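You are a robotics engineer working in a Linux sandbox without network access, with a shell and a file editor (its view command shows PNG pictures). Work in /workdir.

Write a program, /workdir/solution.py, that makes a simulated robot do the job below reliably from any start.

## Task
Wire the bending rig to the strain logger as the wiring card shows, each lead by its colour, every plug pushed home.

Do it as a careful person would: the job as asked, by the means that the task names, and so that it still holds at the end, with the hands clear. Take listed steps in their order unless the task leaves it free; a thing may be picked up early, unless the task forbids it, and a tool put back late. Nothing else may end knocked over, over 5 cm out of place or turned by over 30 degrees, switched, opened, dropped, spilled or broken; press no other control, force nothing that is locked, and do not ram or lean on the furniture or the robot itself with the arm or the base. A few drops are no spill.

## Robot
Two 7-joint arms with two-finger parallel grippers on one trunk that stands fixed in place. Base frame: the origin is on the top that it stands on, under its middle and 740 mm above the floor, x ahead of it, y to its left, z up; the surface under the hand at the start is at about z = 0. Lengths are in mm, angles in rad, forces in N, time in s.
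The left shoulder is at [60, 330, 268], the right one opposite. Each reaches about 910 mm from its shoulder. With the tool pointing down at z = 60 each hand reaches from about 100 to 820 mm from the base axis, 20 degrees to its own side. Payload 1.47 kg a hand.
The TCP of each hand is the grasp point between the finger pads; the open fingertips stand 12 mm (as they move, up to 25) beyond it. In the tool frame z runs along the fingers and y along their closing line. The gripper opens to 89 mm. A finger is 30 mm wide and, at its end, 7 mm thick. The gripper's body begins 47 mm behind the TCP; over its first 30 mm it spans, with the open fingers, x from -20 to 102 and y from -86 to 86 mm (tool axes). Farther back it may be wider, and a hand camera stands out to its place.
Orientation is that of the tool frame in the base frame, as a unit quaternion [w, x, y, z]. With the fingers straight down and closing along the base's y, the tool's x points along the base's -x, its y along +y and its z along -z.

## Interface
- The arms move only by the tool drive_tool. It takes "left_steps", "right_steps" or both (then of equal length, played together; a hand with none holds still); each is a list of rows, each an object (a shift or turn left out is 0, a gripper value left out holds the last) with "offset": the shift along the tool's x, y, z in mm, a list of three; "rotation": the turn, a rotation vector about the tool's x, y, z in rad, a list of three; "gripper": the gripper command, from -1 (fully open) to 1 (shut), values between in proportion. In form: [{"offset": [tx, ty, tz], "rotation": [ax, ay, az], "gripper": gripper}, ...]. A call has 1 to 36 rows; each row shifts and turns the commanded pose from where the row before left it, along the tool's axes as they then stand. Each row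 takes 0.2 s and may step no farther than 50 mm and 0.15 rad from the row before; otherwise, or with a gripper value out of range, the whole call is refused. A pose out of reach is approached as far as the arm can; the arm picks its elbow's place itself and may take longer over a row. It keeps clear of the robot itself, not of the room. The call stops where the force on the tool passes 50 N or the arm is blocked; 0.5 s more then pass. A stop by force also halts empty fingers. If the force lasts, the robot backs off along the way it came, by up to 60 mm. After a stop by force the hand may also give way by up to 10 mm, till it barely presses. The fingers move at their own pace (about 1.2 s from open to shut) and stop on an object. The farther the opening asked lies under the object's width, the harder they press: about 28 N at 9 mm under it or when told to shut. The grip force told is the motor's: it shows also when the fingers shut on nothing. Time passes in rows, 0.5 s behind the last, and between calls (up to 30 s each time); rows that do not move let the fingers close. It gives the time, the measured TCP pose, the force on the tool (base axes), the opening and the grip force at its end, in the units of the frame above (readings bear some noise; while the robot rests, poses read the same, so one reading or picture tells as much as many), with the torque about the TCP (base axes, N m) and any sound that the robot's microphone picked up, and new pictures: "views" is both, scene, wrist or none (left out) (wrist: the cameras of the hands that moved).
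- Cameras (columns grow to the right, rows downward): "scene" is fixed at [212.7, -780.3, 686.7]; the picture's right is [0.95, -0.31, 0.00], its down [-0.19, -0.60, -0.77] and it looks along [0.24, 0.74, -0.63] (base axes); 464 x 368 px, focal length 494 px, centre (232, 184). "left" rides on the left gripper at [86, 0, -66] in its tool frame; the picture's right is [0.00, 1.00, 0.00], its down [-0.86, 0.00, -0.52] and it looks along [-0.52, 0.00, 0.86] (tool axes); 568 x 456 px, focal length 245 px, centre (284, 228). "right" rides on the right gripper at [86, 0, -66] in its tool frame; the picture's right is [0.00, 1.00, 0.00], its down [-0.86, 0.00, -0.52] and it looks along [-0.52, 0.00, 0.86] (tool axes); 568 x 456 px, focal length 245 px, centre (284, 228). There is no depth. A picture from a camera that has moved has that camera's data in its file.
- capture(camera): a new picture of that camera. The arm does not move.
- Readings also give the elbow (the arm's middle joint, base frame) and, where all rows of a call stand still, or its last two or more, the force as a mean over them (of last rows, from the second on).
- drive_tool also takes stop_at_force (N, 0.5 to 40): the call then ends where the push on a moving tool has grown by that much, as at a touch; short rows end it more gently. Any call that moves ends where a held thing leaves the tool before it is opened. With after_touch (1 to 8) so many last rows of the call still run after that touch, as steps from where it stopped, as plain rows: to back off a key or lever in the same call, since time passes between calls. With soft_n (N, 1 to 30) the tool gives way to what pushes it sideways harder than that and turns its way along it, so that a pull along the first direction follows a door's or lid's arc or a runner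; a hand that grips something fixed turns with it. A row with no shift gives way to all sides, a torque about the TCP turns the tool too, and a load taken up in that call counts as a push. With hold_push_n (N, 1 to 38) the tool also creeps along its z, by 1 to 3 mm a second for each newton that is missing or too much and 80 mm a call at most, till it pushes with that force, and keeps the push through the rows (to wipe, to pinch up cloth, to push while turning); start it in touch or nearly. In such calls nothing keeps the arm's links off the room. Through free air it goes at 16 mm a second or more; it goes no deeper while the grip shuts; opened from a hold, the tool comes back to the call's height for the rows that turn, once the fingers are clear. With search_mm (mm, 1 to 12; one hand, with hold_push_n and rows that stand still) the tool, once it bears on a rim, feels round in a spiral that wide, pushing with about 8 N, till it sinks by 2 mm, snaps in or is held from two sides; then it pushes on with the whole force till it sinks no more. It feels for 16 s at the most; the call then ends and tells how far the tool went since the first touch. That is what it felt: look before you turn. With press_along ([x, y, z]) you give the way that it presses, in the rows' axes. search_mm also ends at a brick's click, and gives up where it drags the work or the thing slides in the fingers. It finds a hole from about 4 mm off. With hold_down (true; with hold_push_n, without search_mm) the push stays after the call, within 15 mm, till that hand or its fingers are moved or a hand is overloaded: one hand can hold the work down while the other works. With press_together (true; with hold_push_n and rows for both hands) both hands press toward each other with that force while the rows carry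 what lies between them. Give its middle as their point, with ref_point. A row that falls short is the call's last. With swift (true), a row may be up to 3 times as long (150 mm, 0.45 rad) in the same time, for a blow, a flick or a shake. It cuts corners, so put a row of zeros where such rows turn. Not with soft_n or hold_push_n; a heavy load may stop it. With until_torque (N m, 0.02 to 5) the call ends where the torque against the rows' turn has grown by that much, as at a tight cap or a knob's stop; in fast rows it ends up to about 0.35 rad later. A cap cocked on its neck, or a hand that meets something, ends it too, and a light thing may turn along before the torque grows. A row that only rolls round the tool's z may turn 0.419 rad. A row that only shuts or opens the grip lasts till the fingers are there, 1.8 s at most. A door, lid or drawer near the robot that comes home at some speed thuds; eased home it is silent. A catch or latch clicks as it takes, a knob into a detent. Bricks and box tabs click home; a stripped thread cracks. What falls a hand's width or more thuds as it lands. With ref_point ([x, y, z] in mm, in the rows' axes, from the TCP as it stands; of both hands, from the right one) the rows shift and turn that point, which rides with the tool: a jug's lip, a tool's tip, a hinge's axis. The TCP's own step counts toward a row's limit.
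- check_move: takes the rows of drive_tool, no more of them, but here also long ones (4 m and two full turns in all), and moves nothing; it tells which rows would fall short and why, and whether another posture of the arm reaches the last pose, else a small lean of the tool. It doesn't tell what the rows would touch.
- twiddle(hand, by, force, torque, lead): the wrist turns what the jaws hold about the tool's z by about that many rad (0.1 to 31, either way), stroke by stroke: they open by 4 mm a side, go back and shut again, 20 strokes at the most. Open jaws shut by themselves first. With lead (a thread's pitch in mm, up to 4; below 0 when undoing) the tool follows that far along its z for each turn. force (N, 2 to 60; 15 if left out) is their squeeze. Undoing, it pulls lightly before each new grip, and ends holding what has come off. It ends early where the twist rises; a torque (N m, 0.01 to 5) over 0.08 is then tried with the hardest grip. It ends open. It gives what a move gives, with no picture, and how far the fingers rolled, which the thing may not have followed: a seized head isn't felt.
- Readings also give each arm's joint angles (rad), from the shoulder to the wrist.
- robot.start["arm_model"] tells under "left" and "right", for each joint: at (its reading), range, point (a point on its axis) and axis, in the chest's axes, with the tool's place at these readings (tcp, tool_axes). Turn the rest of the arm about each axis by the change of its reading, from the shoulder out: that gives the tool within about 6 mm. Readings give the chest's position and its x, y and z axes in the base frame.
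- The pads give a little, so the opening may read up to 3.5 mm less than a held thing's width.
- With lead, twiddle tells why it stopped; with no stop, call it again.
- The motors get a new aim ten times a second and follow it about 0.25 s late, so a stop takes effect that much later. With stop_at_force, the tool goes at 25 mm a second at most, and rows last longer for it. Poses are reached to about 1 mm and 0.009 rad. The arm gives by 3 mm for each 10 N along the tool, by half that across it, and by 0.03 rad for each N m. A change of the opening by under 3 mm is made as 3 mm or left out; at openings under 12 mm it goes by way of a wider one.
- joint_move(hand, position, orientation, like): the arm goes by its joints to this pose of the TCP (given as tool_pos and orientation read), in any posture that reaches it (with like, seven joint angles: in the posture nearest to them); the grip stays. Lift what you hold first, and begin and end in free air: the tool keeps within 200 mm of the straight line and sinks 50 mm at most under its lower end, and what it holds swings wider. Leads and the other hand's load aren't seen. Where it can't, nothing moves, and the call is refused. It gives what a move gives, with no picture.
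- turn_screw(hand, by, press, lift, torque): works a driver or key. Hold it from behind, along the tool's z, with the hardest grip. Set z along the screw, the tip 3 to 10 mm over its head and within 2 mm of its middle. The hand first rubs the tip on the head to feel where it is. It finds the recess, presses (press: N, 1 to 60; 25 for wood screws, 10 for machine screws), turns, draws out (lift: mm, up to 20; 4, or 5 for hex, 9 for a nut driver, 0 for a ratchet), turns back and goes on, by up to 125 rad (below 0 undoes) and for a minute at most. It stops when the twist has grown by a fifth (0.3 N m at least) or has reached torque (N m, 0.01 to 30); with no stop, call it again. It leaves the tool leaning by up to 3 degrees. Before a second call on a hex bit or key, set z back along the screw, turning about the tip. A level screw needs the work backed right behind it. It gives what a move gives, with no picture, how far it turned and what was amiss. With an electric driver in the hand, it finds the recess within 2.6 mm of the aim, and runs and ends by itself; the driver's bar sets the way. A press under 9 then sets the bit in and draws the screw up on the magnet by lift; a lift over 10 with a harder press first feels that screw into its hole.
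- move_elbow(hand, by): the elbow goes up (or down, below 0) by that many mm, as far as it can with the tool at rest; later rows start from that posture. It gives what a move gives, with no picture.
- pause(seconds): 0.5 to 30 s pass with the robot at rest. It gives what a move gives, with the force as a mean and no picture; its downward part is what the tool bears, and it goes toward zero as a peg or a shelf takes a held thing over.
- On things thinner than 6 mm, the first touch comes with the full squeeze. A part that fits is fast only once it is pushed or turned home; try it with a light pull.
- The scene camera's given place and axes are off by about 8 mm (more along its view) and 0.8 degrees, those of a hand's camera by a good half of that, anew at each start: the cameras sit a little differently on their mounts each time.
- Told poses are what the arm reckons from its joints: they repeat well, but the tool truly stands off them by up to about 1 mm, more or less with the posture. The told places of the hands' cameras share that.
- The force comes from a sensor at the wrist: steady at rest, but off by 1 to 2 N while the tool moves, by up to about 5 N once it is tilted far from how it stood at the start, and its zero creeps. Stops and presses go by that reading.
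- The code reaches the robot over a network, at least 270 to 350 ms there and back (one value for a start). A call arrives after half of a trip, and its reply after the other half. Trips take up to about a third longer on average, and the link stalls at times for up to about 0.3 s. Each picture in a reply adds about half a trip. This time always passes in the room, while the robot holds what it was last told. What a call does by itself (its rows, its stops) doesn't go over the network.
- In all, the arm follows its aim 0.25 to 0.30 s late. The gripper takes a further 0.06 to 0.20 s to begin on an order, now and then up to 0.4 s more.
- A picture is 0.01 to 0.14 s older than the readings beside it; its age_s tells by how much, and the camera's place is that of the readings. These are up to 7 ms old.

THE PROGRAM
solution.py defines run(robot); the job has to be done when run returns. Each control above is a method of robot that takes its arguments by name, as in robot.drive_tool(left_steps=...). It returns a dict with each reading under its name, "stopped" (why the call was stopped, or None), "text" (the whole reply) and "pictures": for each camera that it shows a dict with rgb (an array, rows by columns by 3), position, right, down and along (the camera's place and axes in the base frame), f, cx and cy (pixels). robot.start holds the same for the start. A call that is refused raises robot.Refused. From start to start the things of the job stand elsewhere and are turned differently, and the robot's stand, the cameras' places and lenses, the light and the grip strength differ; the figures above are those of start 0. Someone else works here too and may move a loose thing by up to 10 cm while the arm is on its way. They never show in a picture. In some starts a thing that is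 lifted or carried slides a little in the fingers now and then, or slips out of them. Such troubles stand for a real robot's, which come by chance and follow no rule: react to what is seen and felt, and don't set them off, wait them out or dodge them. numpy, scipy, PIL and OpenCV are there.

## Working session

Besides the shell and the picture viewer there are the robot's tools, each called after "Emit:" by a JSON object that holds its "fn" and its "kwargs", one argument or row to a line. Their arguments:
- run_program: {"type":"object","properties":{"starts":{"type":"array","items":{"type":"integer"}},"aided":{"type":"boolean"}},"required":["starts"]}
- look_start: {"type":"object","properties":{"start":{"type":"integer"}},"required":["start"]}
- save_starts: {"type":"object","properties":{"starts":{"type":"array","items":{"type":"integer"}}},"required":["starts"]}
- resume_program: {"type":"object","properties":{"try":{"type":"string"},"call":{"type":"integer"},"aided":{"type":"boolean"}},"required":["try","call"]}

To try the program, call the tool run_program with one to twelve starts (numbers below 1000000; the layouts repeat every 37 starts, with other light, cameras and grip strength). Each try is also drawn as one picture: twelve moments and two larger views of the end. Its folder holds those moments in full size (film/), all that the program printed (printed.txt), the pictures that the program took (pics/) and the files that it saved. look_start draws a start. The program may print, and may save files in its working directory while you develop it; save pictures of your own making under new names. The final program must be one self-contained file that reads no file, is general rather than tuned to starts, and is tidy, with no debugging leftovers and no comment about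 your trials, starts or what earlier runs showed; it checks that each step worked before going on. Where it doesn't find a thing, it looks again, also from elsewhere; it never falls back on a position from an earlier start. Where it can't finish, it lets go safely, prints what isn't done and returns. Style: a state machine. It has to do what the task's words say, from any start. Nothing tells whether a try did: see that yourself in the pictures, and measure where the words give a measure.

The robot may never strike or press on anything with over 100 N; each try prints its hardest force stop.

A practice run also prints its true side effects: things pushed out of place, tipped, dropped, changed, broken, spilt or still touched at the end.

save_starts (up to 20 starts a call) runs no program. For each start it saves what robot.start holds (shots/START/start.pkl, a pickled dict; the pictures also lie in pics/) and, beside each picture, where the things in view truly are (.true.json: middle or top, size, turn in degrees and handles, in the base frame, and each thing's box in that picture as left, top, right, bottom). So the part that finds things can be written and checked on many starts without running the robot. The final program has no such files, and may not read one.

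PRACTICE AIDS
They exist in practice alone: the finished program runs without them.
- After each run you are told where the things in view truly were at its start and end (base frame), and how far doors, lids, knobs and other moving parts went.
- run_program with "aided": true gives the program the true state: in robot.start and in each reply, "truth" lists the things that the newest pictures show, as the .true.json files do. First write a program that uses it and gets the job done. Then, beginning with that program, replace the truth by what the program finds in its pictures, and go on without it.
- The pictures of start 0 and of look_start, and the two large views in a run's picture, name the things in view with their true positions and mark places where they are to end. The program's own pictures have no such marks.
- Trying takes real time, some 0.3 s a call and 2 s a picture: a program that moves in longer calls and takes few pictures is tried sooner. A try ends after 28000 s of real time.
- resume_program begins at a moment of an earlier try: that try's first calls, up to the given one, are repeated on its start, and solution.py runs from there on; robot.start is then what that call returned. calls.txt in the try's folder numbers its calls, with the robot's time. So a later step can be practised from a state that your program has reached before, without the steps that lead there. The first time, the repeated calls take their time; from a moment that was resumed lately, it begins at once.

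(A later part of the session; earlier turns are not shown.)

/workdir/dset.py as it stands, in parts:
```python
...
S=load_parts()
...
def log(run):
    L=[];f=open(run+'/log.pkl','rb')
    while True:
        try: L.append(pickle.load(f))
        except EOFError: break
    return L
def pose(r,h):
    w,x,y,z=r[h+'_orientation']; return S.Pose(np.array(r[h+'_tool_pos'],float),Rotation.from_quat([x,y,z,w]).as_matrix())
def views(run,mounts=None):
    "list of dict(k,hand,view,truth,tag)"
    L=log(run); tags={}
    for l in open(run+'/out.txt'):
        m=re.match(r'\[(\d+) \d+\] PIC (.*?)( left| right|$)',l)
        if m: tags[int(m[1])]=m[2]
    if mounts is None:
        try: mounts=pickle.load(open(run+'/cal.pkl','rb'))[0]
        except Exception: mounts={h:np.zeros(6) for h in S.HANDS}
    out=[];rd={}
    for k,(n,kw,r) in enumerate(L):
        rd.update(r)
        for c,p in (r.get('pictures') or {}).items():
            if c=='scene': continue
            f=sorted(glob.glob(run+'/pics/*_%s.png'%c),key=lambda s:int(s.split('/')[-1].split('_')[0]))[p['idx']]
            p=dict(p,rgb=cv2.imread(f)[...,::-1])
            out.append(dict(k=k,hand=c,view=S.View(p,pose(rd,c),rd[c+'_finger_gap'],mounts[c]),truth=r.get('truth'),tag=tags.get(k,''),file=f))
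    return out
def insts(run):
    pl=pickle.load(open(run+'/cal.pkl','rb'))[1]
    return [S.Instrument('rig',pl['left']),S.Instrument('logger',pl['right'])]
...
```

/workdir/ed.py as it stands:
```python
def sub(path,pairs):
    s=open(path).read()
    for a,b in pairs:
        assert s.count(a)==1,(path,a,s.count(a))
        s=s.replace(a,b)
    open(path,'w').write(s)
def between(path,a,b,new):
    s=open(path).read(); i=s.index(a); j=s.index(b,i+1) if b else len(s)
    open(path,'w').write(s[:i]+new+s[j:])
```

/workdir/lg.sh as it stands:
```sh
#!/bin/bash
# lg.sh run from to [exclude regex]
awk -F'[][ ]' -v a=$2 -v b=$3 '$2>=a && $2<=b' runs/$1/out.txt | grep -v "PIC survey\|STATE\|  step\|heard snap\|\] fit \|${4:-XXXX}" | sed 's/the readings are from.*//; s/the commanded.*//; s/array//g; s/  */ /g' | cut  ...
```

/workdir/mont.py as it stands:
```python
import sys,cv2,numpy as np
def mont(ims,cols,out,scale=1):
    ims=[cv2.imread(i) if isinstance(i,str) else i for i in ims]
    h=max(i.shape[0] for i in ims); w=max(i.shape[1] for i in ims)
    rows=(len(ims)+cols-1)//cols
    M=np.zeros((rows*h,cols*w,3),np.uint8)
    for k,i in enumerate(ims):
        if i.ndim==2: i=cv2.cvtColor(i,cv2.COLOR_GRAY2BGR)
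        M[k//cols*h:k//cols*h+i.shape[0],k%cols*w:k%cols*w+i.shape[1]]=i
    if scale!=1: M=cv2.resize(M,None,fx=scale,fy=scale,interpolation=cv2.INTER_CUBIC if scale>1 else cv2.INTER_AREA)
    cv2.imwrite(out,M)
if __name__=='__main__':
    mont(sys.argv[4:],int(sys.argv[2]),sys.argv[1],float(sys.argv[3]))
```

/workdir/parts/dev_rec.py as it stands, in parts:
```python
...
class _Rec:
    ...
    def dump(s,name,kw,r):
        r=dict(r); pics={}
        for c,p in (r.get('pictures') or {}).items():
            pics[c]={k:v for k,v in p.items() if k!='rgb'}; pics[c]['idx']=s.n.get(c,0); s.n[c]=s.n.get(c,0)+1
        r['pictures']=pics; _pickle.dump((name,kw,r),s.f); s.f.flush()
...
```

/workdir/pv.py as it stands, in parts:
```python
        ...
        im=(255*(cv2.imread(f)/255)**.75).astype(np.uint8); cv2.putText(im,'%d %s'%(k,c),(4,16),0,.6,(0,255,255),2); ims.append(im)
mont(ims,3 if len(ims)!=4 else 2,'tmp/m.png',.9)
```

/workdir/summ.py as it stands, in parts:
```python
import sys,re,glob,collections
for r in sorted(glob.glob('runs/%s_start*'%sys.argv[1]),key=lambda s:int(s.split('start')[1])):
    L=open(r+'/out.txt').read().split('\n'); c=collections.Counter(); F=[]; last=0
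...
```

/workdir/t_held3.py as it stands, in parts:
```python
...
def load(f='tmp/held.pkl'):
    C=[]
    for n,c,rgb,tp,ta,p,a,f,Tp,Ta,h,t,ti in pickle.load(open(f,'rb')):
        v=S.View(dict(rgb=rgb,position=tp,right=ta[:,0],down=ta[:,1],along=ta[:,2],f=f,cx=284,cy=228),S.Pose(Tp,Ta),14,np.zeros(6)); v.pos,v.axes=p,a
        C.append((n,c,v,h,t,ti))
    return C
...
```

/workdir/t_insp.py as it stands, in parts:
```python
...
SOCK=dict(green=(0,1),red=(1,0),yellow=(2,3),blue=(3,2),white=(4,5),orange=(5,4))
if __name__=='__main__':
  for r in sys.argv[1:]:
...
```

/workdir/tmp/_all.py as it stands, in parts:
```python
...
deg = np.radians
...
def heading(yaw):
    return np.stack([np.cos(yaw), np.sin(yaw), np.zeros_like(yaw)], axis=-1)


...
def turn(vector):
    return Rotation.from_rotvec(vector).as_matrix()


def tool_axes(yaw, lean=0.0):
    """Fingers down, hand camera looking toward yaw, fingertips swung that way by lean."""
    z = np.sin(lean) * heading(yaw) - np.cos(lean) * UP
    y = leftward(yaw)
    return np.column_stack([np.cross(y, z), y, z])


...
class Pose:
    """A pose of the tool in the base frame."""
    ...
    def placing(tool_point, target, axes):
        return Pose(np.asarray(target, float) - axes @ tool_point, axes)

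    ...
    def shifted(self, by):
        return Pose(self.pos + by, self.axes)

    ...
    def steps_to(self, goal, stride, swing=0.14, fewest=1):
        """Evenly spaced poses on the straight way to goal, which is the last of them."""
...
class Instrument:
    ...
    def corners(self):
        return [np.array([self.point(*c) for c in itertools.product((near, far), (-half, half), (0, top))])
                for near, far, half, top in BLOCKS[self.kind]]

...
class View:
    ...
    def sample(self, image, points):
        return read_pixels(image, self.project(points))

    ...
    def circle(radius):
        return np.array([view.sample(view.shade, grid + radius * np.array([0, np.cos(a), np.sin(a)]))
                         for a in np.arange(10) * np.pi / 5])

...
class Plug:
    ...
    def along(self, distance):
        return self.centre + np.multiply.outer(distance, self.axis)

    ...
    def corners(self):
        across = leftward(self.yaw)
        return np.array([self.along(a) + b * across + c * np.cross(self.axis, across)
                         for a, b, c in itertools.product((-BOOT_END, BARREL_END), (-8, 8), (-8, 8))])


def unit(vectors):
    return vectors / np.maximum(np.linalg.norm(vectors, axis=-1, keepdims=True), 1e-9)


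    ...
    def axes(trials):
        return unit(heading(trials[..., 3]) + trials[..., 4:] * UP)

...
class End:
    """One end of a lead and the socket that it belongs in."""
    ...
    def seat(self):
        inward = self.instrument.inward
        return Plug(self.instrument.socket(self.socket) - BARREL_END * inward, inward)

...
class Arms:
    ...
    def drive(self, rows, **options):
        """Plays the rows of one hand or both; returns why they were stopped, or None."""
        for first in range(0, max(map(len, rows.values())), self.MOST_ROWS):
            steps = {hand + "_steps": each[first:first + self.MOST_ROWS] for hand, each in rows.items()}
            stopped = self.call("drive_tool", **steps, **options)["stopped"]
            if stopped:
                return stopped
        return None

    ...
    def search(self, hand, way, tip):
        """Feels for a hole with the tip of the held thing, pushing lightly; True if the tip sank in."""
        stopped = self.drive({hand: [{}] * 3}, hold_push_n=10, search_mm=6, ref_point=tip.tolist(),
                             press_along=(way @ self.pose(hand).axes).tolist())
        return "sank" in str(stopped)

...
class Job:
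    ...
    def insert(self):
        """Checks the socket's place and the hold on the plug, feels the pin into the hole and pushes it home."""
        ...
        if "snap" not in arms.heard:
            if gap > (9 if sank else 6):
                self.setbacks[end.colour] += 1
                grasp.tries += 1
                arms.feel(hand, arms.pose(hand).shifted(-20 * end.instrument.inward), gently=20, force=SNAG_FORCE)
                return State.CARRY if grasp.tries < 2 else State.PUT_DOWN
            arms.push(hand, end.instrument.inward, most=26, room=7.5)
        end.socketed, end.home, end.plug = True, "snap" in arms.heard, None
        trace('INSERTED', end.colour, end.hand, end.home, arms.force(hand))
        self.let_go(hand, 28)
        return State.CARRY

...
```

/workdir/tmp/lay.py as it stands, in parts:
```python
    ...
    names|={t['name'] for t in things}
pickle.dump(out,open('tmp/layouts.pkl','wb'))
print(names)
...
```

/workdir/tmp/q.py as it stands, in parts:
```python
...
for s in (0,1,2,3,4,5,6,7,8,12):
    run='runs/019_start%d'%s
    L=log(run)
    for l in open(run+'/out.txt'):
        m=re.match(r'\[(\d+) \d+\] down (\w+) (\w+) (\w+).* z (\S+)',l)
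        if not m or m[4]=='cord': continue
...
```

```bash
cd /workdir && cat > top.py <<'E'
# top-down drawing helpers
from dset import *
COL={'red':(0,0,220),'orange':(0,130,255),'yellow':(0,200,220),'green':(0,160,0),'blue':(220,60,0),'white':(150,150,150)}
SC=.28
def px(p): return (int((600-p[1])*SC),int((660-p[0])*SC))
def canvas(I,label=''):
    im=np.full((int(680*SC),int(1200*SC),3),255,np.uint8)
    for i in I:
        c=i.corners()[0][[0,2,6,4]]
        cv2.fillConvexPoly(im,np.array([px(p) for p in c]),(80,140,80) if i.kind=='rig' else (60,60,60))
    for s in (1,-1): cv2.circle(im,px((60,330*s)),int(63*SC),(200,200,200),-1); cv2.circle(im,px((60,330*s)),int(180*SC),(220,220,220),1)
    cv2.putText(im,label,(2,14),0,.5,(0,0,0),1); cv2.rectangle(im,(0,0),im.shape[1::-1],(0,0,0),1)
    return im
if __name__=='__main__':
    from mont import mont
    T=pickle.load(open('tmp/layouts.pkl','rb')); ims=[]
    for s in range(27):
        r=glob.glob('runs/01[09]_start%d/cal.pkl'%s)
        if not r: continue
        I=insts(r[-1][:-8]); im=canvas(I,str(s))
        for t in T[s]:
            if 'lead' in t['name']:
                a,b=np.array(t['corners'][0]),np.array(t['corners'][2]); u=S.unit(b-a); c=COL[t['name'].split()[0]]
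                cv2.line(im,px(a),px(b),c,1); cv2.line(im,px(a-10*u),px(a-40*u),c,3); cv2.line(im,px(b+10*u),px(b+40*u),c,3)
        ims.append(im); print(s,[(i.place*[1,1,57.3]).round() for i in I])
    mont(ims,4,'tmp/m.png',1)
E
python3 top.py
```

```text
0 [array([458., 158.,  -1.]), array([ 436., -162.,   -4.])]
1 [array([480., 203.,  -3.]), array([ 476., -116.,   -2.])]
2 [array([469., 156.,  14.]), array([ 459., -166.,    7.])]
3 [array([433., 268.,   2.]), array([405., -53., -12.])]
4 [array([501., 112.,   1.]), array([ 465., -210.,    0.])]
5 [array([448., 150.,   0.]), array([ 452., -156.,   -1.])]
6 [array([430.,  65.,  10.]), array([ 402., -247.,   -4.])]
7 [array([496., 214.,   3.]), array([440., -93.,  -5.])]
8 [array([476., 119.,  -2.]), array([ 469., -207.,    2.])]
12 [array([486., 111.,   4.]), array([ 458., -210.,   -8.])]
13 [array([338., 114.,   3.]), array([ 360., -205.,   -1.])]
16 [array([453., 163., -10.]), array([ 449., -157.,   -6.])]
19 [array([476., 198.,   2.]), array([ 450., -119.,   -5.])]
24 [array([479., 147.,   3.]), array([ 475., -166.,    1.])]
26 [array([451., 154.,  -1.]), array([ 468., -163.,   -0.])]
```

View /workdir/tmp/m.png

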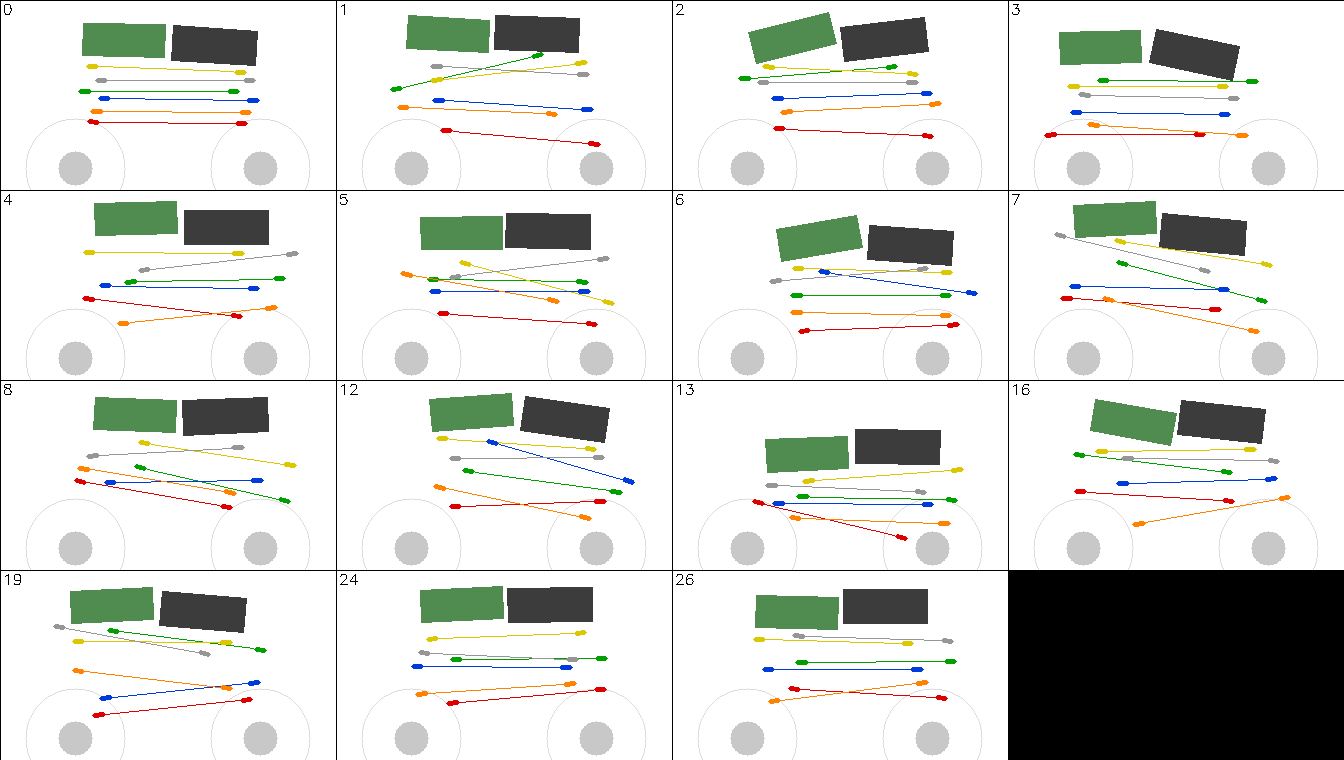

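```bash
cd /workdir && cat > shifts.py <<'E'
from dset import *
D=[]
for run in sorted(glob.glob('runs/%s_start*'%sys.argv[1])):
    L=log(run); lines=open(run+'/out.txt').read().split('\n'); last=None
    def plugs(ks,col):
        P=[]
        for k in ks:
            if 0<=k<len(L) and L[k][0]=='capture':
                for t in L[k][2].get('truth') or []:
                    if t['name']==col+' plug' and not any(np.linalg.norm(np.subtract(t['centre'],p))<40 for p in P): P.append(np.array(t['centre']))
        return P
    for l in lines:
        m=re.match(r'\[(\d+) \d+\] down (\w+) (\w+) (\w+)',l)
        if m: last=m
        m=re.match(r'\[(\d+) \d+\] shift by',l)
        if m:
            k=int(m[1]); col,h,kind=last[2],last[3],last[4]
            p0=pose(L[k][2],h).pos
            k2=k+1
            while k2<len(L) and not (L[k2][0]=='drive_tool' and 'gripper' in L[k2][1].get(h+'_steps',[{}])[0]): k2+=1
            if k2>=len(L): continue
            p1=pose(L[k2][2],h).pos
            B=plugs(range(k,k-22,-1),col)[:2]; A=plugs(range(k2,k2+10),col)[:2]
            if len(B)==2 and len(A)==2:
                B.sort(key=lambda p:-p[1]); A.sort(key=lambda p:-p[1])
                D.append((run,k,col,kind,p0,p1,B,A))
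pickle.dump(D,open('tmp/shifts_%s.pkl'%sys.argv[1],'wb'))
np.set_printoptions(precision=0)
for run,k,col,kind,p0,p1,B,A in D:
    o=[]
    for b,a in sorted(zip(B,A),key=lambda x:np.linalg.norm(x[0]-p0)):
        far=max(B,key=lambda q:np.linalg.norm(q-p0))
        u=S.unit((b-p0)*[1,1,0]) if np.linalg.norm((b-p0)[:2])>30 else S.unit((b-far)*[1,1,0]); n=np.cross(S.UP,u)*-np.sign(u[1])
        o.append('d%3.0f mv(%4.0f,%4.0f)->(%4.0f,%4.0f) z%2.0f'%(np.linalg.norm((b-p0)[:2]),(p1-p0)@u,(p1-p0)@n,(a-b)@u,(a-b)@n,a[2]))
    print(run[14:],k,col[:2],kind,' | '.join(o))
E
python3 shifts.py 019
```

```text
0 65 ye ends d  3 mv(-131, -71)->(-120, -74) z 7 | d527 mv( 131, -71)->(  63,  -3) z 7
0 84 ye ends d 10 mv(  27, -61)->(  27, -60) z 7 | d474 mv( -28, -61)->(   3,   0) z 7
0 147 wh ends d  1 mv( 110, -31)->( 112, -31) z 7 | d529 mv(-110, -31)->(-113,  -0) z 7
0 205 wh cord d 56 mv( -69, -12)->( -66, -27) z 8 | d365 mv( -17, -67)->(  -1,   0) z40
0 289 bl ends d  7 mv(  29,   8)->(  29,   8) z 7 | d526 mv( -29,   8)->( -28,   2) z 7
1 68 gr ends d 12 mv( -45, -91)->( -42, -91) z 7 | d506 mv(  44, -92)->(   6,   0) z 7
1 135 ye ends d  5 mv(  72, -28)->(  72, -27) z 7 | d514 mv( -72, -28)->( -62, -25) z 7
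1 196 wh ends d  5 mv(  24, -22)->(  24, -20) z 7 | d523 mv( -24, -21)->( -21,  -1) z 7
1 360 re cord d170 mv( -75, 195)->(-102,  98) z 7 | d359 mv(  72, 196)->(   2,   1) z 7
12 65 ye ends d  2 mv(-136, -66)->(-116, -69) z 7 | d529 mv( 136, -65)->(  75,  -2) z 7
12 84 ye ends d  5 mv(  43, -50)->(  46, -47) z 7 | d492 mv( -43, -49)->( -24,  24) z 7
12 168 wh ends d  1 mv( -14, -27)->( -10, -24) z 7 | d515 mv(  14, -27)->(   1,  -0) z 7
12 373 re ends d  7 mv(  78,  44)->(  78,  45) z 7 | d518 mv( -78,  43)->( -71,  12) z 7
2 67 ye ends d  6 mv(-121, -67)->(-113, -68) z 7 | d506 mv( 120, -68)->(  11,  -3) z 7
2 103 ye cord d 63 mv(-160, -54)->(-150, -83) z 7 | d350 mv( 156, -66)->(   2,   0) z 7
2 170 gr ends d  8 mv(  -9,  -7)->(  -7,  -9) z 7 | d527 mv(   9,  -8)->(   7,   0) z 7
2 344 gr cord d264 mv( -44, -59)->( -50,  -5) z 7 | d267 mv(  40, -62)->(  29,   5) z 7
2 517 bl cord d 57 mv(  -3,   1)->(   0,   0) z40 | d429 mv(   2,  -2)->(   0,   0) z 7
2 665 bl cord d 97 mv(  -2,   1)->(   0,   0) z40 | d402 mv(   2,  -2)->(   0,   0) z 7
2 692 bl cord d 53 mv(  -1,   0)->(   0,   0) z40 | d429 mv(   1,  -1)->(   0,   0) z 7
2 767 bl cord d 97 mv(  -3,   0)->(   0,   0) z40 | d397 mv(   2,  -2)->(   0,   0) z 7
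3 70 ye ends d  3 mv( -64, -63)->( -61, -65) z 7 | d529 mv(  64, -63)->(  44,  -2) z 7
3 133 gr ends d  6 mv( -68, -38)->( -63, -39) z 7 | d528 mv(  67, -39)->(  54,  -3) z 7
3 153 gr ends d  3 mv(  19, -23)->(  19, -22) z 7 | d519 mv( -19, -23)->( -12,  -1) z 7
3 505 re ends d  7 mv( -19,  74)->( -16,  76) z 7 | d529 mv(  18,  75)->(   3,   1) z 7
4 66 ye ends d  2 mv(  76,-131)->(  77,-131) z 7 | d529 mv( -76,-131)->( -94,  -6) z 7
4 86 ye ends d  5 mv( -32, -58)->( -28, -56) z 7 | d527 mv(  31, -58)->(  14,   0) z 7
4 144 wh cord d 64 mv(   7, -58)->(   5, -42) z 7 | d466 mv(  -6, -58)->( -11,   4) z 7
4 219 gr cord d119 mv( -67, -50)->( -66, -41) z 7 | d376 mv(  39, -74)->(  22,   6) z 7
4 267 gr ends d  3 mv(  32, -27)->(  24, -27) z 7 | d460 mv( -32, -27)->(   1,   0) z 7
4 309 gr ends d  1 mv(  38, -17)->(  38, -18) z 7 | d485 mv( -38, -17)->( -27, -10) z 7
4 388 gr ends d  3 mv(  12, -27)->(  11, -29) z 7 | d494 mv( -12, -27)->(  -1,  -1) z 7
4 520 bl cord d168 mv( -39,  58)->( -52,   2) z 7 | d353 mv(  54,  45)->(  34,   3) z 7
5 69 ye ends d  3 mv(-108,-106)->( -84,-127) z 7 | d527 mv( 108,-106)->(  22,  -1) z 7
5 153 wh ends d  2 mv( -42, -92)->( -33, -96) z 7 | d501 mv(  42, -92)->(  40,   8) z 7
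5 288 gr ends d 12 mv( -79,   1)->( -72,   2) z 7 | d524 mv(  79,   2)->(  19,   4) z 7
5 308 gr ends d  6 mv(  54,   1)->(  55,   4) z 7 | d473 mv( -54,   0)->(  -2,   2) z 7
5 401 re ends d 12 mv(-148, -10)->(-148, -10) z 7 | d528 mv( 149,  -7)->( 132,  -5) z 7
5 420 re ends d  7 mv(  70,  34)->(  72,  36) z 7 | d515 mv( -71,  33)->( -61,   6) z 7
6 66 ye ends d  7 mv(-127, -80)->(-119, -80) z 7 | d529 mv( 126, -82)->(  49,  -5) z 7
6 97 wh cord d242 mv(-181, -53)->(-186,  -2) z 7 | d288 mv( 161, -99)->( 103,  25) z 7
6 179 ye ends d  5 mv( 100, -19)->( 102, -20) z 7 | d467 mv(-100, -18)->( -58,  -2) z 7
6 197 ye ends d  2 mv(  10, -28)->(  11, -28) z 7 | d515 mv( -10, -28)->(  -9,   1) z 7
6 279 bl ends d  1 mv( -33, -44)->( -31, -47) z 7 | d528 mv(  33, -44)->(  29,  -1) z 7
6 297 bl cord d 60 mv( -50, -49)->( -46, -54) z 7 | d469 mv(  48, -50)->(  39,   5) z 7
6 542 re ends d 12 mv(  23,  75)->(  23,  75) z 7 | d529 mv( -24,  74)->( -32,  -0) z 7
7 76 ye ends d  4 mv(  73, -88)->(  71, -88) z 7 | d524 mv( -72, -88)->( -76,  -7) z 7
7 94 ye ends d 12 mv( -24, -74)->( -20, -73) z 7 | d526 mv(  23, -74)->(   9,  -1) z 7
7 157 wh ends d 10 mv(   1, -78)->(   3, -79) z 7 | d528 mv(  -2, -78)->( -14,   2) z 7
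7 177 wh ends d  4 mv(  17, -24)->(  17, -24) z 7 | d522 mv( -17, -24)->( -19,   3) z 7
7 237 wh cord d230 mv( 132, -69)->( 112,  19) z 7 | d298 mv(-108,-102)->(-139,  31) z 7
7 257 wh ends d  5 mv( -43, -81)->( -40, -81) z 7 | d504 mv(  42, -81)->(  35,  16) z 7
8 65 ye ends d  3 mv(  68, -90)->(  69, -88) z 7 | d524 mv( -68, -90)->( -75,   3) z 7
8 102 wh ends d 10 mv(  16, -89)->(  19, -90) z 7 | d520 mv( -18, -88)->( -22,  -3) z 7
```

```bash
cd /workdir && W=170 ./lg.sh 019_start4 55 90 'seen [rbo]\|gap'; W=170 ./lg.sh 019_start3 143 147 'seen [rbow]';  W=170 ./lg.sh 019_start6 188 191 'seen [rbowg]'; W=170 ./lg.sh 019_start7 66 70 'seen [rbowg]'
```

```text
[58 74] seen green [(332, 130, 91, 79), (343, -397, -88, 75)]
[58 74] seen yellow [(438, 279, 90, 83), (433, -248, -91, 80)]
[58 74] seen white [(374, 82, 97, 78), (433, -442, -84, 79)]
[58 74] choose yellow left None 62.75
[60 74] shift options yellow left [('ends', 'left', 1.0), ('cord', 'left', 2.26)]
[62 81] PIC close yellow left [(([-0.5, -0.5]), 1, 88)]
[64 88] down yellow left ends cost 1.0 touched True off [0.6 0.5 0.7] [-0.1 -0.9 0.8] z 7.0
[66 91] shift by [-129.9 75. 0. ] from [437.7 278.5 35.8]
[77 115] seen green [(332, 130, 91, 78), (343, -397, -88, 76)]
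[77 115] seen yellow [(309, 357, 97, 85), (428, -155, -79, 82)]
[77 115] seen white [(373, 81, 97, 74), (433, -443, -84, 81)]
[78 115] choose yellow left ('left', 26, 0.0) 213.0
[78 115] choose yellow right None 37.05
[80 115] shift options yellow right [('ends', 'right', 1.36), ('cord', 'right', 2.34)]
[82 123] PIC close yellow right [(([-0.6, 0.1]), -2, 87)]
[84 130] down yellow right ends cost 1.36 touched True off [1. 0.1 0.8] [-0.1 0.1 1.6] z 7.0
[86 133] shift by [-63.8 17.1 0. ] from [ 423.1 -156.1 35.5]
[144 267] seen green [(334, 194, 85, 76), (367, -323, -94, 79)]
[145 267] choose green left ('left', 23, 0.1) 101.19
[145 267] choose green right None 121.59
[147 267] shift options green right [('ends', 'right', 1.43), ('cord', 'left', 2.4)]
[190 360] seen yellow [(378, 303, 111, 80), (293, -203, -103, 81)]
[190 360] choose yellow left None 97.55
[191 360] shift options yellow left [('ends', 'left', 1.0), None]
[69 98] seen yellow [(480, 195, 69, 81), (398, -320, -95, 84)]
[69 98] choose yellow left None 17.01
[69 98] shift options yellow left [None, None]
[69 98] choose yellow right None 82.64
[70 98] shift options yellow right [('ends', 'right', 1.0), None]
```

```bash
cd /workdir && cat > tmp/arc.py <<'E'
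import sys; sys.path.insert(0,'/workdir')
from dset import *
from mont import mont
from top import COL
W={'green':(0,1),'red':(1,0),'yellow':(2,3),'blue':(3,2),'white':(4,5),'orange':(5,4)}
def arc(a,b):
    t=np.linspace(0,1,40)[:,None]
    for arm in range(20,400,5):
        P=[a.along(-25.5),a.along(-25.5-arm),b.along(-25.5-arm),b.along(-25.5)]
        c=(1-t)**3*P[0]+3*t*(1-t)**2*P[1]+3*t*t*(1-t)*P[2]+t**3*P[3]
        if np.linalg.norm(np.diff(c,axis=0),axis=1).sum()>465: break
    return c
ims=[]
for s,n in ((0,6),(1,6),(3,4),(5,6),(6,6),(7,6),(8,6),(12,6),(4,4)):
    run='runs/019_start%d'%s
    ins=[(int(l[1:].split()[0]),l.split()[3]) for l in open(run+'/out.txt') if 'INSERTED' in l]
    k0=ins[n-1][0] if s!=4 else ins[1][0]
    V=[v for v in views(run) if v['k']>k0 and v['tag'].startswith('survey')][:2]
    I=insts(run)
    y,x=np.meshgrid(np.arange(520,-520,-2.),np.arange(560,60,-2.)); g=np.dstack([x,y,0*x+15])
    a,b=[v['view'].sample(v['view'].rgb,g) for v in V]
    im=np.where((y>0)[...,None],a,b)[...,::-1].astype(np.uint8).copy()
    for c in {c for k,c in ins if k<=k0}:
        seats=[S.End(c,i,j,'').seat() for i,j in zip(I,W[c])]
        for p in arc(*seats): cv2.circle(im,(int((520-p[1])/2),int((560-p[0])/2)),1,COL[c] if c!='white' else (0,0,0),-1)
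    cv2.putText(im,str(s),(4,16),0,.6,(0,255,255),2); ims.append(im)
mont(ims,3,'tmp/m.png',1)
E
python3 tmp/arc.py
```

```text
(no output)
```

View /workdir/tmp/m.png

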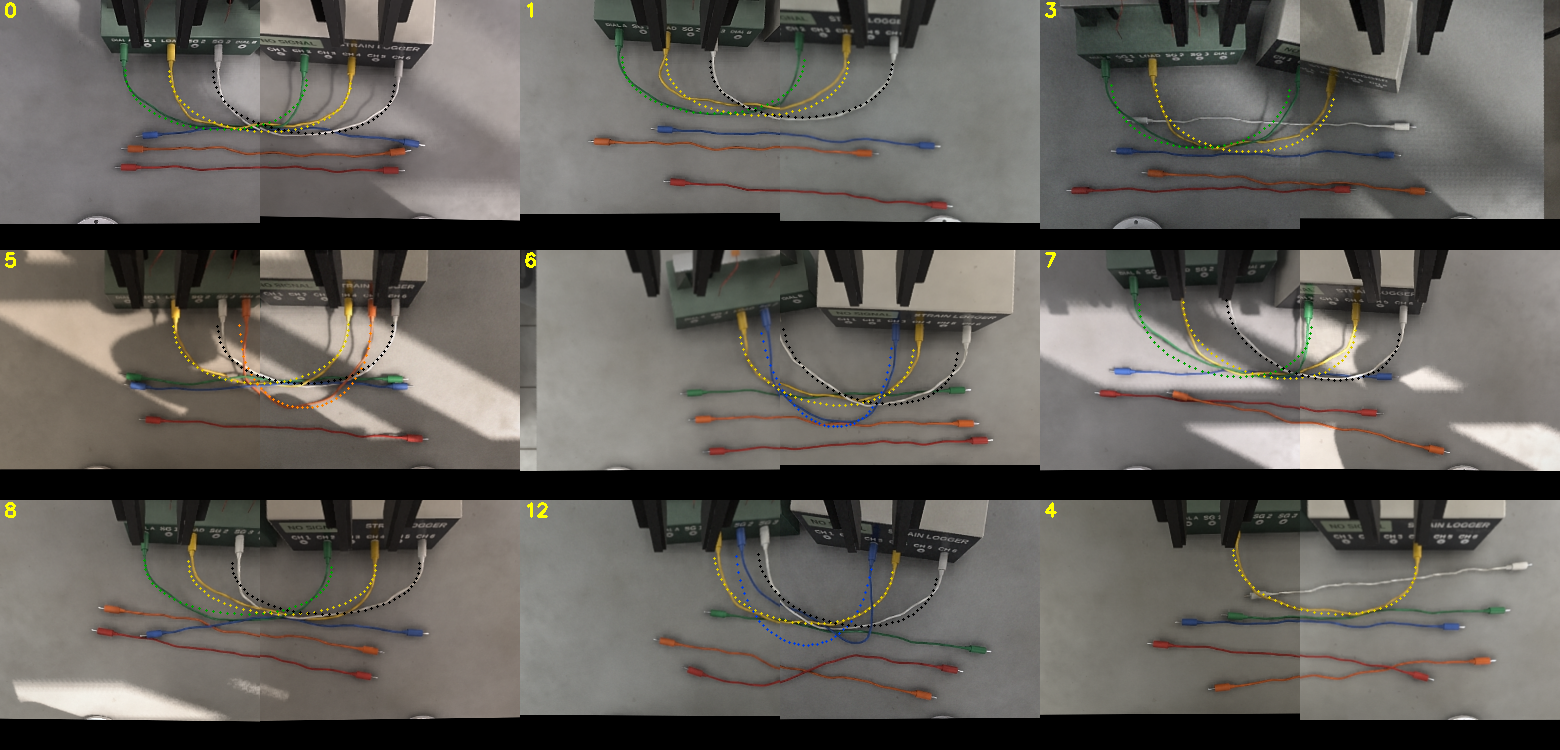

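```bash
cd /workdir
W=170 ./lg.sh 019_start4 205 245 'seen [rbo]\|gap' | head -40; python3 - <<'E'
import sys; sys.path.insert(0,'/workdir')
from dset import *
L=log('runs/019_start4')
for k in range(217,232):
    n,kw,r=L[k]
    if 'left_tool_pos' in r: print(k,n,list(kw),r['left_tool_pos'],r['left_ft_force'],r['left_finger_gap'],r['right_tool_pos'],r['right_ft_force'],r['right_finger_gap'])
    else: print(k,n)
E
```

```text
[212 391] seen green [(494, 97, 100, 56), (348, -362, -87, 76)]
[212 391] choose green left None 7.2
[213 391] shift options green left [None, ('cord', 'left', 2.34)]
[217 405] down green left cord cost 2.34 touched True off [ 1. -0.7 0.1] [-0.5 -0.4 0.2] z 7.0
[219 408] shift by [-125.6 -33.6 0. ] from [421.6 5.2 26.4]
[226 424] STOP stopped in row 8 (left hand): the force on the tool passed its limit at 62 N (
[238 440] seen green [(422, 71, 91, 55), (348, -385, -75, 75)]
[239 440] choose green left ('left', 23, 0.71) 79.33
[240 440] choose green right ('right', 26, 0.0) 119.78
[242 447] PIC close green left [(([-0.8, -1. ]), 1, 49)]
[244 451] down green left barrel cost 0.61 touched True off [ 0.1 0.5 39.5] [-0.4 -1. 1.5] z 7.0
217 drive_tool ['left_steps', 'stop_at_force'] [421.6, 5.2, 25.3] [-0.5, -0.4, 0.2] 17.2 [321.6, -324.9, 300.0] [0.1, -0.2, -0.1] 20.4
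218 drive_tool ['left_steps'] [421.6, 5.2, 26.5] [-0.2, -0.8, 0.1] 17.2 [321.6, -324.9, 300.0] [0.0, 0.0, -0.3] 20.4
219 drive_tool ['left_steps'] [421.6, 5.2, 26.4] [-0.3, -0.8, 0.1] 3.2 [321.6, -324.9, 300.0] [0.1, 0.0, -0.5] 20.4
220 drive_tool ['right_steps'] [421.6, 5.2, 26.4] [-0.3, -0.8, 0.2] 3.2 [311.8, -358.1, 299.7] [0.2, 0.0, -0.1] 20.4
221 drive_tool ['left_steps'] [420.9, 5.8, 33.8] [-0.6, -0.8, -0.5] 3.2 [312.1, -357.9, 299.8] [0.0, 0.0, -0.1] 20.4
222 drive_tool ['left_steps', 'stop_at_force'] [340.5, -19.1, 35.5] [2.4, -1.9, 0.3] 3.2 [312.0, -357.9, 299.8] [0.0, -0.1, -0.2] 20.4
223 drive_tool ['left_steps', 'stop_at_force'] [341.7, -19.2, 29.3] [2.3, -1.2, 0.1] 3.2 [312.0, -357.9, 299.8] [-0.1, 0.1, -0.4] 20.4
224 drive_tool ['left_steps'] [341.3, -18.7, 29.3] [3.7, -1.9, 0.6] 18.4 [312.0, -357.9, 299.8] [0.0, -0.2, -0.1] 20.4
225 drive_tool ['left_steps'] [340.6, -17.8, 73.6] [1.8, -2.8, -0.7] 18.4 [312.0, -357.9, 299.8] [0.2, -0.1, 0.0] 20.4
226 drive_tool ['left_steps', 'right_steps'] [356.9, 67.2, 175.0] [1.9, 2.2, 0.7] 16.8 [336.3, -291.7, 293.4] [-0.7, 1.9, -0.7] 20.4
227 drive_tool ['left_steps', 'right_steps'] [370.8, 197.3, 285.4] [-0.3, -0.8, -0.7] 20.4 [370.5, -203.0, 285.1] [0.1, -0.2, -0.2] 20.4
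228 capture
229 capture
230 drive_tool ['left_steps', 'right_steps'] [320.1, 380.6, 251.0] [-0.3, -1.0, -0.1] 20.4 [319.4, -380.4, 250.9] [0.0, -0.2, -0.5] 20.4
231 capture
```

```bash
cd /workdir && for a in "6 141 168" "7 318 345" "3 546 567"; do set -- $a; awk -F'[][ ]' -v a=$2 -v b=$3 '$2>=a && $2<=b' runs/019_start$1/out.txt | grep -v "STATE\|seen [a-z]\|survey\|fit" | sed 's/  */ /g' | awk '/step/{sub(/.*step/,""); printf "%s;",$0; next}{print substr($0,1,190)}'; echo; done; grep -h "PIC held" runs/019_start{0,1,3,5,6,7,8,12}/out.txt | sed 's/.*held \(\w*\) \(\w*\) track \(\w*\) \[\([^]]*\)\].*/\1 \2 \3 \4/' | awk '($4*$4+$5*$5)>4 || $3=="False"'
```

```text
[141 277] search True [ 9.1 -0.1 0.6] [-1.1 0.7 -0.3]
 0.1 [-4.4 0.4 0.7]; 0.3 [-8.4 0.3 0.6]; 0.4 [-15.8 1. 4.9]; 0.69 [-17.2 0.6 2.3]; 0.78 [-22.4 -1.8 3. ]; 0.69 [-23.6 0.6 -0.6]; 3.87 [-21.3 -1. -2.1]; 5.38 [-24.2 -4.3 -2.2]; 10.01 [-17.9 -2.7 -7.7];[151 291] INSERTED white right False [-2.2 -0.8 -2.7]
[155 296] PIC press white right 3.0
[158 304] boot gap 8.0 [0.4 0.1 0.1]
 0.1 [-4.1 0.5 0.7]; 0.3 [-9.9 0.8 0.6]; 0.59 [-14.7 -0.7 1.3]; 1.79 [-15.1 0.5 0.4];[163 311] heard snap
 3.09 [-15.4 -0.6 -1.1];
[319 642] search True [ 5.5 -1. 1.3] [-0.3 -0.4 -2.3]
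 0.01 [-5.6 -0.2 -0.7]; 0.11 [-9.8 0.4 -0.6]; 0.31 [-14.9 0.3 3. ]; 0.51 [-18.1 -0.2 1.3]; 0.72 [-24.3 0.7 2.7]; 0.93 [-25.9 0.6 1.7]; 6.08 [-17.6 -2.2 -5.5]; 8.78 [-14.6 -3.2 -8.5];[328 656] INSERTED white right False [-1.3 1.5 -4.3]
[332 662] PIC press white right 7.25
[335 670] boot gap 8.0 [ 0. -0.6 -1. ]
 1.0 [-5.3 -1. -0.6]; 1.43 [-7.6 0.2 -1. ]; 2.23 [-11.1 0.2 0.1]; 3.14 [-15.1 0. 0. ]; 3.64 [-16.6 -0.5 -0.9];[341 679] heard snap
 7.1 [-15.1 -1.7 -1.5];
[546 1117] search True [ 8.8 -0.1 -0.7] [-0.6 -0.1 -0.2]
 0.0 [-3.1 0.1 -0.9]; 0.1 [-7.8 -1.1 0.8]; 0.21 [-10.1 -1.2 -0.2]; 0.12 [-14.3 -1.8 -0.4]; 0.51 [-17.4 -2.6 0.5]; 3.58 [-16.1 0.6 -2.8]; 5.83 [-16.4 1.2 -2.8]; 8.95 [-14.6 3.4 -6.3];[555 1131] INSERTED red right False [-2.6 0.5 -0.8]
[559 1137] PIC press red right 3.25
[562 1144] boot gap 7.9 [-0.1 -0.3 -0.6]
 0.02 [-3.5 -0.7 -0.5]; 0.1 [-8.3 -1.8 0.2]; 0.15 [-12. -2. -0.2]; 0.2 [-14. -1.1 -0.8];[567 1151] CRASH Traceback (most recent call last):
[567 1151] END real 1660 cpu 43

green left True -1.8  1.1  0. 
orange left True -0.8 -2.1  0. 
green right True  1.6 -1.3  0. 
yellow right True -4.5  3.5  0. 
```

```bash
cd /workdir && for a in "2 282 315" "5 95 150" "5 170 225" ; do set -- $a; awk -F'[][ ]' -v a=$2 -v b=$3 '$2>=a && $2<=b' runs/019_start$1/out.txt | grep  "step\|search\|INSERTED\|press\|boot\|snap" | sed 's/  */ /g' | awk '/step/{sub(/.*step/,""); printf "%s;",$0; next}{print substr($0,1,190)}'; echo; done | cut -c1-330; python3 - <<'E'
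import re,glob,collections
T=collections.defaultdict(dict)
for s in (0,1,2,3,5,6,7,8,12):
    last=0
    for l in open('runs/019_start%d/out.txt'%s):
        m=re.search(r'step \S+ \[\s*(\S+)',l)
        if m: last=max(last,-float(m[1]))
        if 'search' in l: last=0
        if 'INSERTED' in l: w=l.split(); T[w[4][0]+w[3][0]][s]='%d%s'%(last,'' if 'True' in l else '!')
for k in sorted(T): print(k,' '.join('%4s'%T[k].get(s,'-') for s in (0,1,2,3,5,6,7,8,12)))
E
```

```text
[282 510] search True [8. 0.2 0.8] [-0.9 0.2 -0.3]
 0.12 [-3.3 0.4 -0.7]; 0.22 [-7. 0.9 0.6]; 0.61 [-11.3 1.6 0.7]; 1.14 [-14. 1.9 0.1]; 1.31 [-15.8 1. -1.5]; 1.5 [-19.9 1.6 -0.3]; 1.6 [-23. 1.5 -1.2]; 1.82 [-25.5 0.9 -2.3]; 2.11 [-28.8 1.6 -0.7];[292 525] INSERTED white left False [ 0.3 -0.9 -3.2]
[298 540] heard snap
[298 540] search True [12.3 -0. 0.5] [ 0.7 0.4 -1.4]
[298 540] INSERTED white right True [ 0.7 0.4 -1.4]
[302 545] PIC press white left 3.5
[305 552] boot gap 8.4 [-0.4 0.6 -0.1]
 -0.19 [-4.3 0.3 0. ]; -0.19 [-8.3 1.1 0.9]; -0.1 [-13.1 2.2 1.1]; 0.02 [-16.3 2.1 0.7]; 0.41 [-19.4 1.6 -0.1]; 0.85 [-22.9 1.8 0.4]; 0.97 [-26.4 0.3 -0.5]; 1.02 [-29.2 0.2 -1.3]; 3.81 [-28.5 -0.1 -4.1];[315 567] heard snap
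 5.75 [-29.4 0.7 -3. ];
[98 173] search True [ 7.6 0.4 -0.6] [-0.7 -0.6 -0.5]
 0.1 [-4. -0.2 0.1]; 0.3 [-10.4 0.6 2.7]; 1.0 [-12.1 -1.7 0.2]; 1.5 [-15.3 -1.4 1.7]; 2.1 [-18.6 -0.9 1.7]; 2.6 [-22.1 0.9 2.4]; 2.7 [-24.8 -1.1 0. ]; 3.2 [-29.6 -0.9 0.6];[107 187] INSERTED yellow left False [ 3.1 -1. -5.2]
[113 203] search True [ 9.7 -0.2 -1. ] [-0.9 -0.7 -0.3]
 0.1 [-4.2 0.1 0. ]; 0.2 [-11.7 -0.1 3.3]; 0.71 [-12.9 -0.4 0.4]; 2.7 [-12.8 0.3 -0.2];[118 211] heard snap
 4.7 [-14.3 1.2 -1.9];[119 212] INSERTED yellow right True [-2.4 0.8 -2.9]
[123 217] PIC press yellow left 0.25
[126 225] boot gap 8.4 [0.2 0.5 0.2]
 0.0 [-3.5 0.5 0.2]; 0.1 [-8.6 -1.5 0.5]; 0.3 [-12.1 0.4 0.4];[130 231] heard snap
 1.1 [-15.9 -0.1 0.4];
[182 344] search True [ 7.3 0.1 -0.1] [-0.8 0.1 -0.4]
 0.1 [-3.7 0.5 0. ]; 0.4 [-9.9 0.6 1.9]; 1.0 [-12. 0.1 1.8]; 1.5 [-15. 0.1 1.7]; 2.2 [-17.9 0.5 1.5]; 2.9 [-20.9 -0.4 1.1]; 3.0 [-25.6 -0. 1.2]; 3.4 [-28. -0.3 1.5];[191 358] INSERTED white left False [-2.3 -0.4 -0.9]
[197 372] heard snap
[197 372] search True [13.5 -0.4 -0.5] [-1.3 -0.6 -0.4]
[197 372] INSERTED white right True [-1.3 -0.6 -0.4]
[201 376] PIC press white left 3.25
[204 384] boot gap 8.0 [-0.2 -0.7 0.2]
 0.0 [-4. -0.2 0.5]; 0.1 [-8.7 0.1 1. ]; 0.2 [-12.2 0.4 1.1]; 0.3 [-17. -0.8 1.5]; 0.5 [-19.8 0.4 0.9];[210 394] heard snap
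 4.2 [-18.9 -1.1 -0.6];
lb   18    0    0    0    9   10    0   16   17
lg    0   17    -   16   14    0    0    0    0
lo   17    0    -   19   19    -    -    0   12
lr   18   12    -   15   17    -    0   19   11
lw   11   13  28!  30!  28!   17   22   18   16
ly   12   11   25   19  29!    0   19    0   17
rb   13   19    -   18    0   21   21   20    0
rg   17   25    -   22    0   25    0   14   19
ro   14    0    -   21   17   19    0   11   12
rr   10   21    -  17!    0    -   13   14   13
rw   17   13    0  18!    0  24!  25!    0   17
ry    0   19    0   18   14   24   19   14   25
```

```bash
cd /workdir && cat > ik.py <<'E'
from dset import *
def model(run,h):
    m=log(run)[0][2]['arm_model'][h]; return m
def fk(m,q):
    R=np.eye(3); t=np.zeros(3); P=[];A=[]
    for j,a in zip(m['joints'],q):
        p=R@np.array(j['point'])+t; ax=R@np.array(j['axis']); P.append(p);A.append(ax)
        Q=S.turn(ax*(a-j['at'])); R=Q@R; t=Q@(t-p)+p
    tcp=R@np.array(m['tcp'])+t; ax=R@np.array(m['tool_axes']).T
    J=np.vstack([np.cross(A,tcp-np.array(P)).T/1000,np.array(A).T])
    return S.Pose(tcp+[0,0,268],ax),J,np.array(P)+[0,0,268]
def follow(m,q,goals):
    q=np.array(q,float)
    for g in goals:
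        for s in fk(m,q)[0].steps_to(g,10,.05):
            for _ in range(3):
                p,J,_=fk(m,q); e=np.r_[(s.pos-p.pos)/1000,Rotation.from_matrix(s.axes@p.axes.T).as_rotvec()]
                q=q+J.T@np.linalg.solve(J@J.T+1e-5*np.eye(6),e)
    return q
if __name__=='__main__':
    run='runs/019_start2'; m=model(run,'right'); print({k:str(v)[:300] for k,v in m.items()})
    L=log(run); q=L[295][2]['right_joint angles']; np.set_printoptions(precision=2)
    print(fk(m,q)[0].pos,L[295][2]['right_tool_pos'],[j['range'] for j in m['joints']])
    print(follow(m,q,[pose(L[297][2],'right')]),L[297][2]['right_joint angles'])
    for x in (340,400,450,480):
        print(x,end=' ')
        for t in (-20,-10,0,10,20,30):
            g=S.Pose.placing(S.GRIP_POINT,[x,-330,40],S.turn(-S.deg(t)*S.heading(0.))@S.tool_axes(0.,S.deg(4)))
            q0=follow(m,[0,-.3,0,2.6,0,.6,-3.14],[S.Pose(np.array([x-60,-330,110.]),S.tool_axes(0.))])
            qq=follow(m,q0,[g.shifted([-50,0,50]),g]); print(t,'j7+180=%.0f j5=%.0f j6=%.0f |'%(np.degrees(qq[6])+180,*np.degrees(qq[4:6])),end=' ')
        print()
E
python3 ik.py
```

```text
{'at': '[1.35909, -0.63076, -0.79273, 2.16526, -0.43651, 1.46189, -2.41746]', 'range': '[[-3.05433, 3.05433], [-2.02458, 2.05949], [-3.05433, 3.05433], [-0.05236, 3.15905], [-3.05433, 3.05433], [-1.65806, 3.10669], [-3.05433, 3.05433]]', 'point': '[[60.0, -330.0, 0.0], [60.0, -330.0, 0.0], [23.7, -499.0, 236.6], [66.5, -477.7, 258.4], [349.1, -271.8, 290.8], [349.1, -271.8, 290.8], [406.1, -221.6, 193.7]]', 'axis': '[[0.0, 0.0, 1.0], [-0.9777, 0.2101, 0.0], [-0.1239, -0.5766, 0.8075], [-0.5653, 0.7099, 0.4201], [0.745, 0.658, -0.1093], [-0.662, 0.7495, -0.0002], [-0.0002, -0.0005, -1.0]]', 'slides': '[False, False, False, False, False, False, False]',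 'tcp': '[406.0, -221.6, 43.9]', 'tool_axes': '[[-1.0, 0.0007, 0.0002], [0.0007, 1.0, -0.0005], [-0.0002, -0.0005, -1.0]]'}Traceback (most recent call last):
  File "/workdir/ik.py", line 23, in <module>
    print(fk(m,q)[0].pos,L[295][2]['right_tool_pos'],[j['range'] for j in m['joints']])
          ~~^^^^^
  File "/workdir/ik.py", line 6, in fk
    for j,a in zip(m['joints'],q):
                   ~^^^^^^^^^^
KeyError: 'joints'
```

```bash
cd /workdir && python3 - <<'E'
from ed import sub
sub('ik.py',[("m=log(run)[0][2]['arm_model'][h]; return m","m=log(run)[0][2]['arm_model'][h]; m['joints']=[dict(at=a,point=p,axis=x) for a,p,x in zip(m['at'],m['point'],m['axis'])]; return m"),("; print({k:str(v)[:300] for k,v in m.items()})",""),(",[j['range'] for j in m['joints']]","")])
E
python3 ik.py
```

```text
[ 404.83 -281.52  109.75] [405.1, -281.6, 109.7]
[ 0.84 -0.03 -0.71  2.65 -0.05  0.44 -3.08] [0.833, -0.028, -0.703, 2.655, -0.052, 0.443, -3.081]
340 -20 j7+180=-31 j5=21 j6=31 | -10 j7+180=-16 j5=10 j6=27 | 0 j7+180=-0 j5=-0 j6=26 | 10 j7+180=16 j5=-11 j6=27 | 20 j7+180=31 j5=-21 j6=31 | 30 j7+180=46 j5=-32 j6=38 | 
400 -20 j7+180=-39 j5=34 j6=33 | -10 j7+180=-21 j5=19 j6=26 | 0 j7+180=-0 j5=-0 j6=24 | 10 j7+180=21 j5=-19 j6=26 | 20 j7+180=39 j5=-34 j6=33 | 30 j7+180=53 j5=-46 j6=43 | 
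450 -20 j7+180=-40 j5=38 j6=36 | -10 j7+180=-22 j5=22 j6=28 | 0 j7+180=-0 j5=0 j6=25 | 10 j7+180=22 j5=-22 j6=28 | 20 j7+180=40 j5=-38 j6=36 | 30 j7+180=53 j5=-49 j6=46 | 
480 -20 j7+180=-39 j5=38 j6=37 | -10 j7+180=-22 j5=22 j6=30 | 0 j7+180=-0 j5=0 j6=27 | 10 j7+180=22 j5=-22 j6=30 | 20 j7+180=39 j5=-38 j6=37 | 30 j7+180=51 j5=-48 j6=47 | 
```

```bash
cd /workdir && awk -F'[][ ]' '$2>=182 && $2<=204' runs/019_start0/out.txt | grep -v "survey\|seen [robg]" | sed 's/  */ /g; s/array//g' | cut -c1-200; python3 - <<'E'
import sys; sys.path.insert(0,'/workdir')
from dset import *
L=log('runs/019_start0')
for k in range(185,195):
    n,kw,r=L[k]
    if 'left_tool_pos' in r: print(k,n,r['right_tool_pos'],r['right_ft_force'],r['right_finger_gap'],(r['stopped'] or '')[:100])
E
```

```text
[182 355] STATE CARRY
[183 357] STATE INSERT
[184 357] PIC held white right track True [ 0.5 -0.3 0. ] hold [-6.7 -0. 16.8] seen [-7.2 -0.4 17.5] 2.35 0.49 gap 13.6 TRUE [-8.5 0.3 21.1] 110
[184 357] fit white 0.08
[186 368] search True [ 3. -0. -4.7] [-0.5 -1.2 1.5]
[187 370] STATE CARRY
[188 372] SNAG [([-3.5, -0.3, 3.8])] [([ 394.7, -270. , 54.6])]
[190 374] STATE PUT_DOWN
[193 380] STATE SURVEY
[199 388] seen white [(412, -267, -1, 84)]
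[199 388] STATE CHOOSE
[199 388] choose white right None 17.26
[200 388] shift options white right [None, ('cord', 'right', 2.1)]
[200 388] STATE SHIFT
[203 400] down white right cord cost 2.1 touched True off [-0.2 -0.3 0. ] [ 0. -0.5 0.9] z 7.0
185 drive_tool [386.5, -269.6, 56.5] [0.1, -0.6, 0.3] 13.6 
186 drive_tool [395.8, -270.0, 53.0] [-0.5, -1.2, 1.5] 13.6 stopped in row 3 (right hand): it sank and bears again, or is held from two sides; the commanded pos
187 drive_tool [394.9, -269.9, 52.9] [-1.9, 0.0, 0.8] 13.6 stopped in row 5 (right hand): the force on the tool changed by as much as was asked; the commanded 
188 drive_tool [394.7, -270.0, 54.6] [-3.5, -0.3, 3.8] 13.6 stopped in row 1 (right hand): the force on the tool changed by as much as was asked; the commanded 
189 pause [394.7, -270.0, 54.6] [-5.5, -0.2, 4.6] 13.6 
190 drive_tool [394.8, -269.8, 56.8] [-5.1, 0.2, 4.5] 13.6 stopped in row 1 (right hand): the force on the tool changed by as much as was asked; the commanded 
191 drive_tool [394.7, -269.8, 58.7] [-4.0, 0.2, 4.1] 13.6 stopped in row 1 (right hand): the force on the tool changed by as much as was asked; the commanded 
192 drive_tool [394.7, -269.8, 58.6] [0.1, -0.6, 0.3] 25.5 
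193 drive_tool [396.0, -270.2, 103.1] [0.3, -0.4, 0.6] 25.5 
194 drive_tool [371.1, -198.7, 284.6] [0.1, -0.6, 0.4] 19.6 
```

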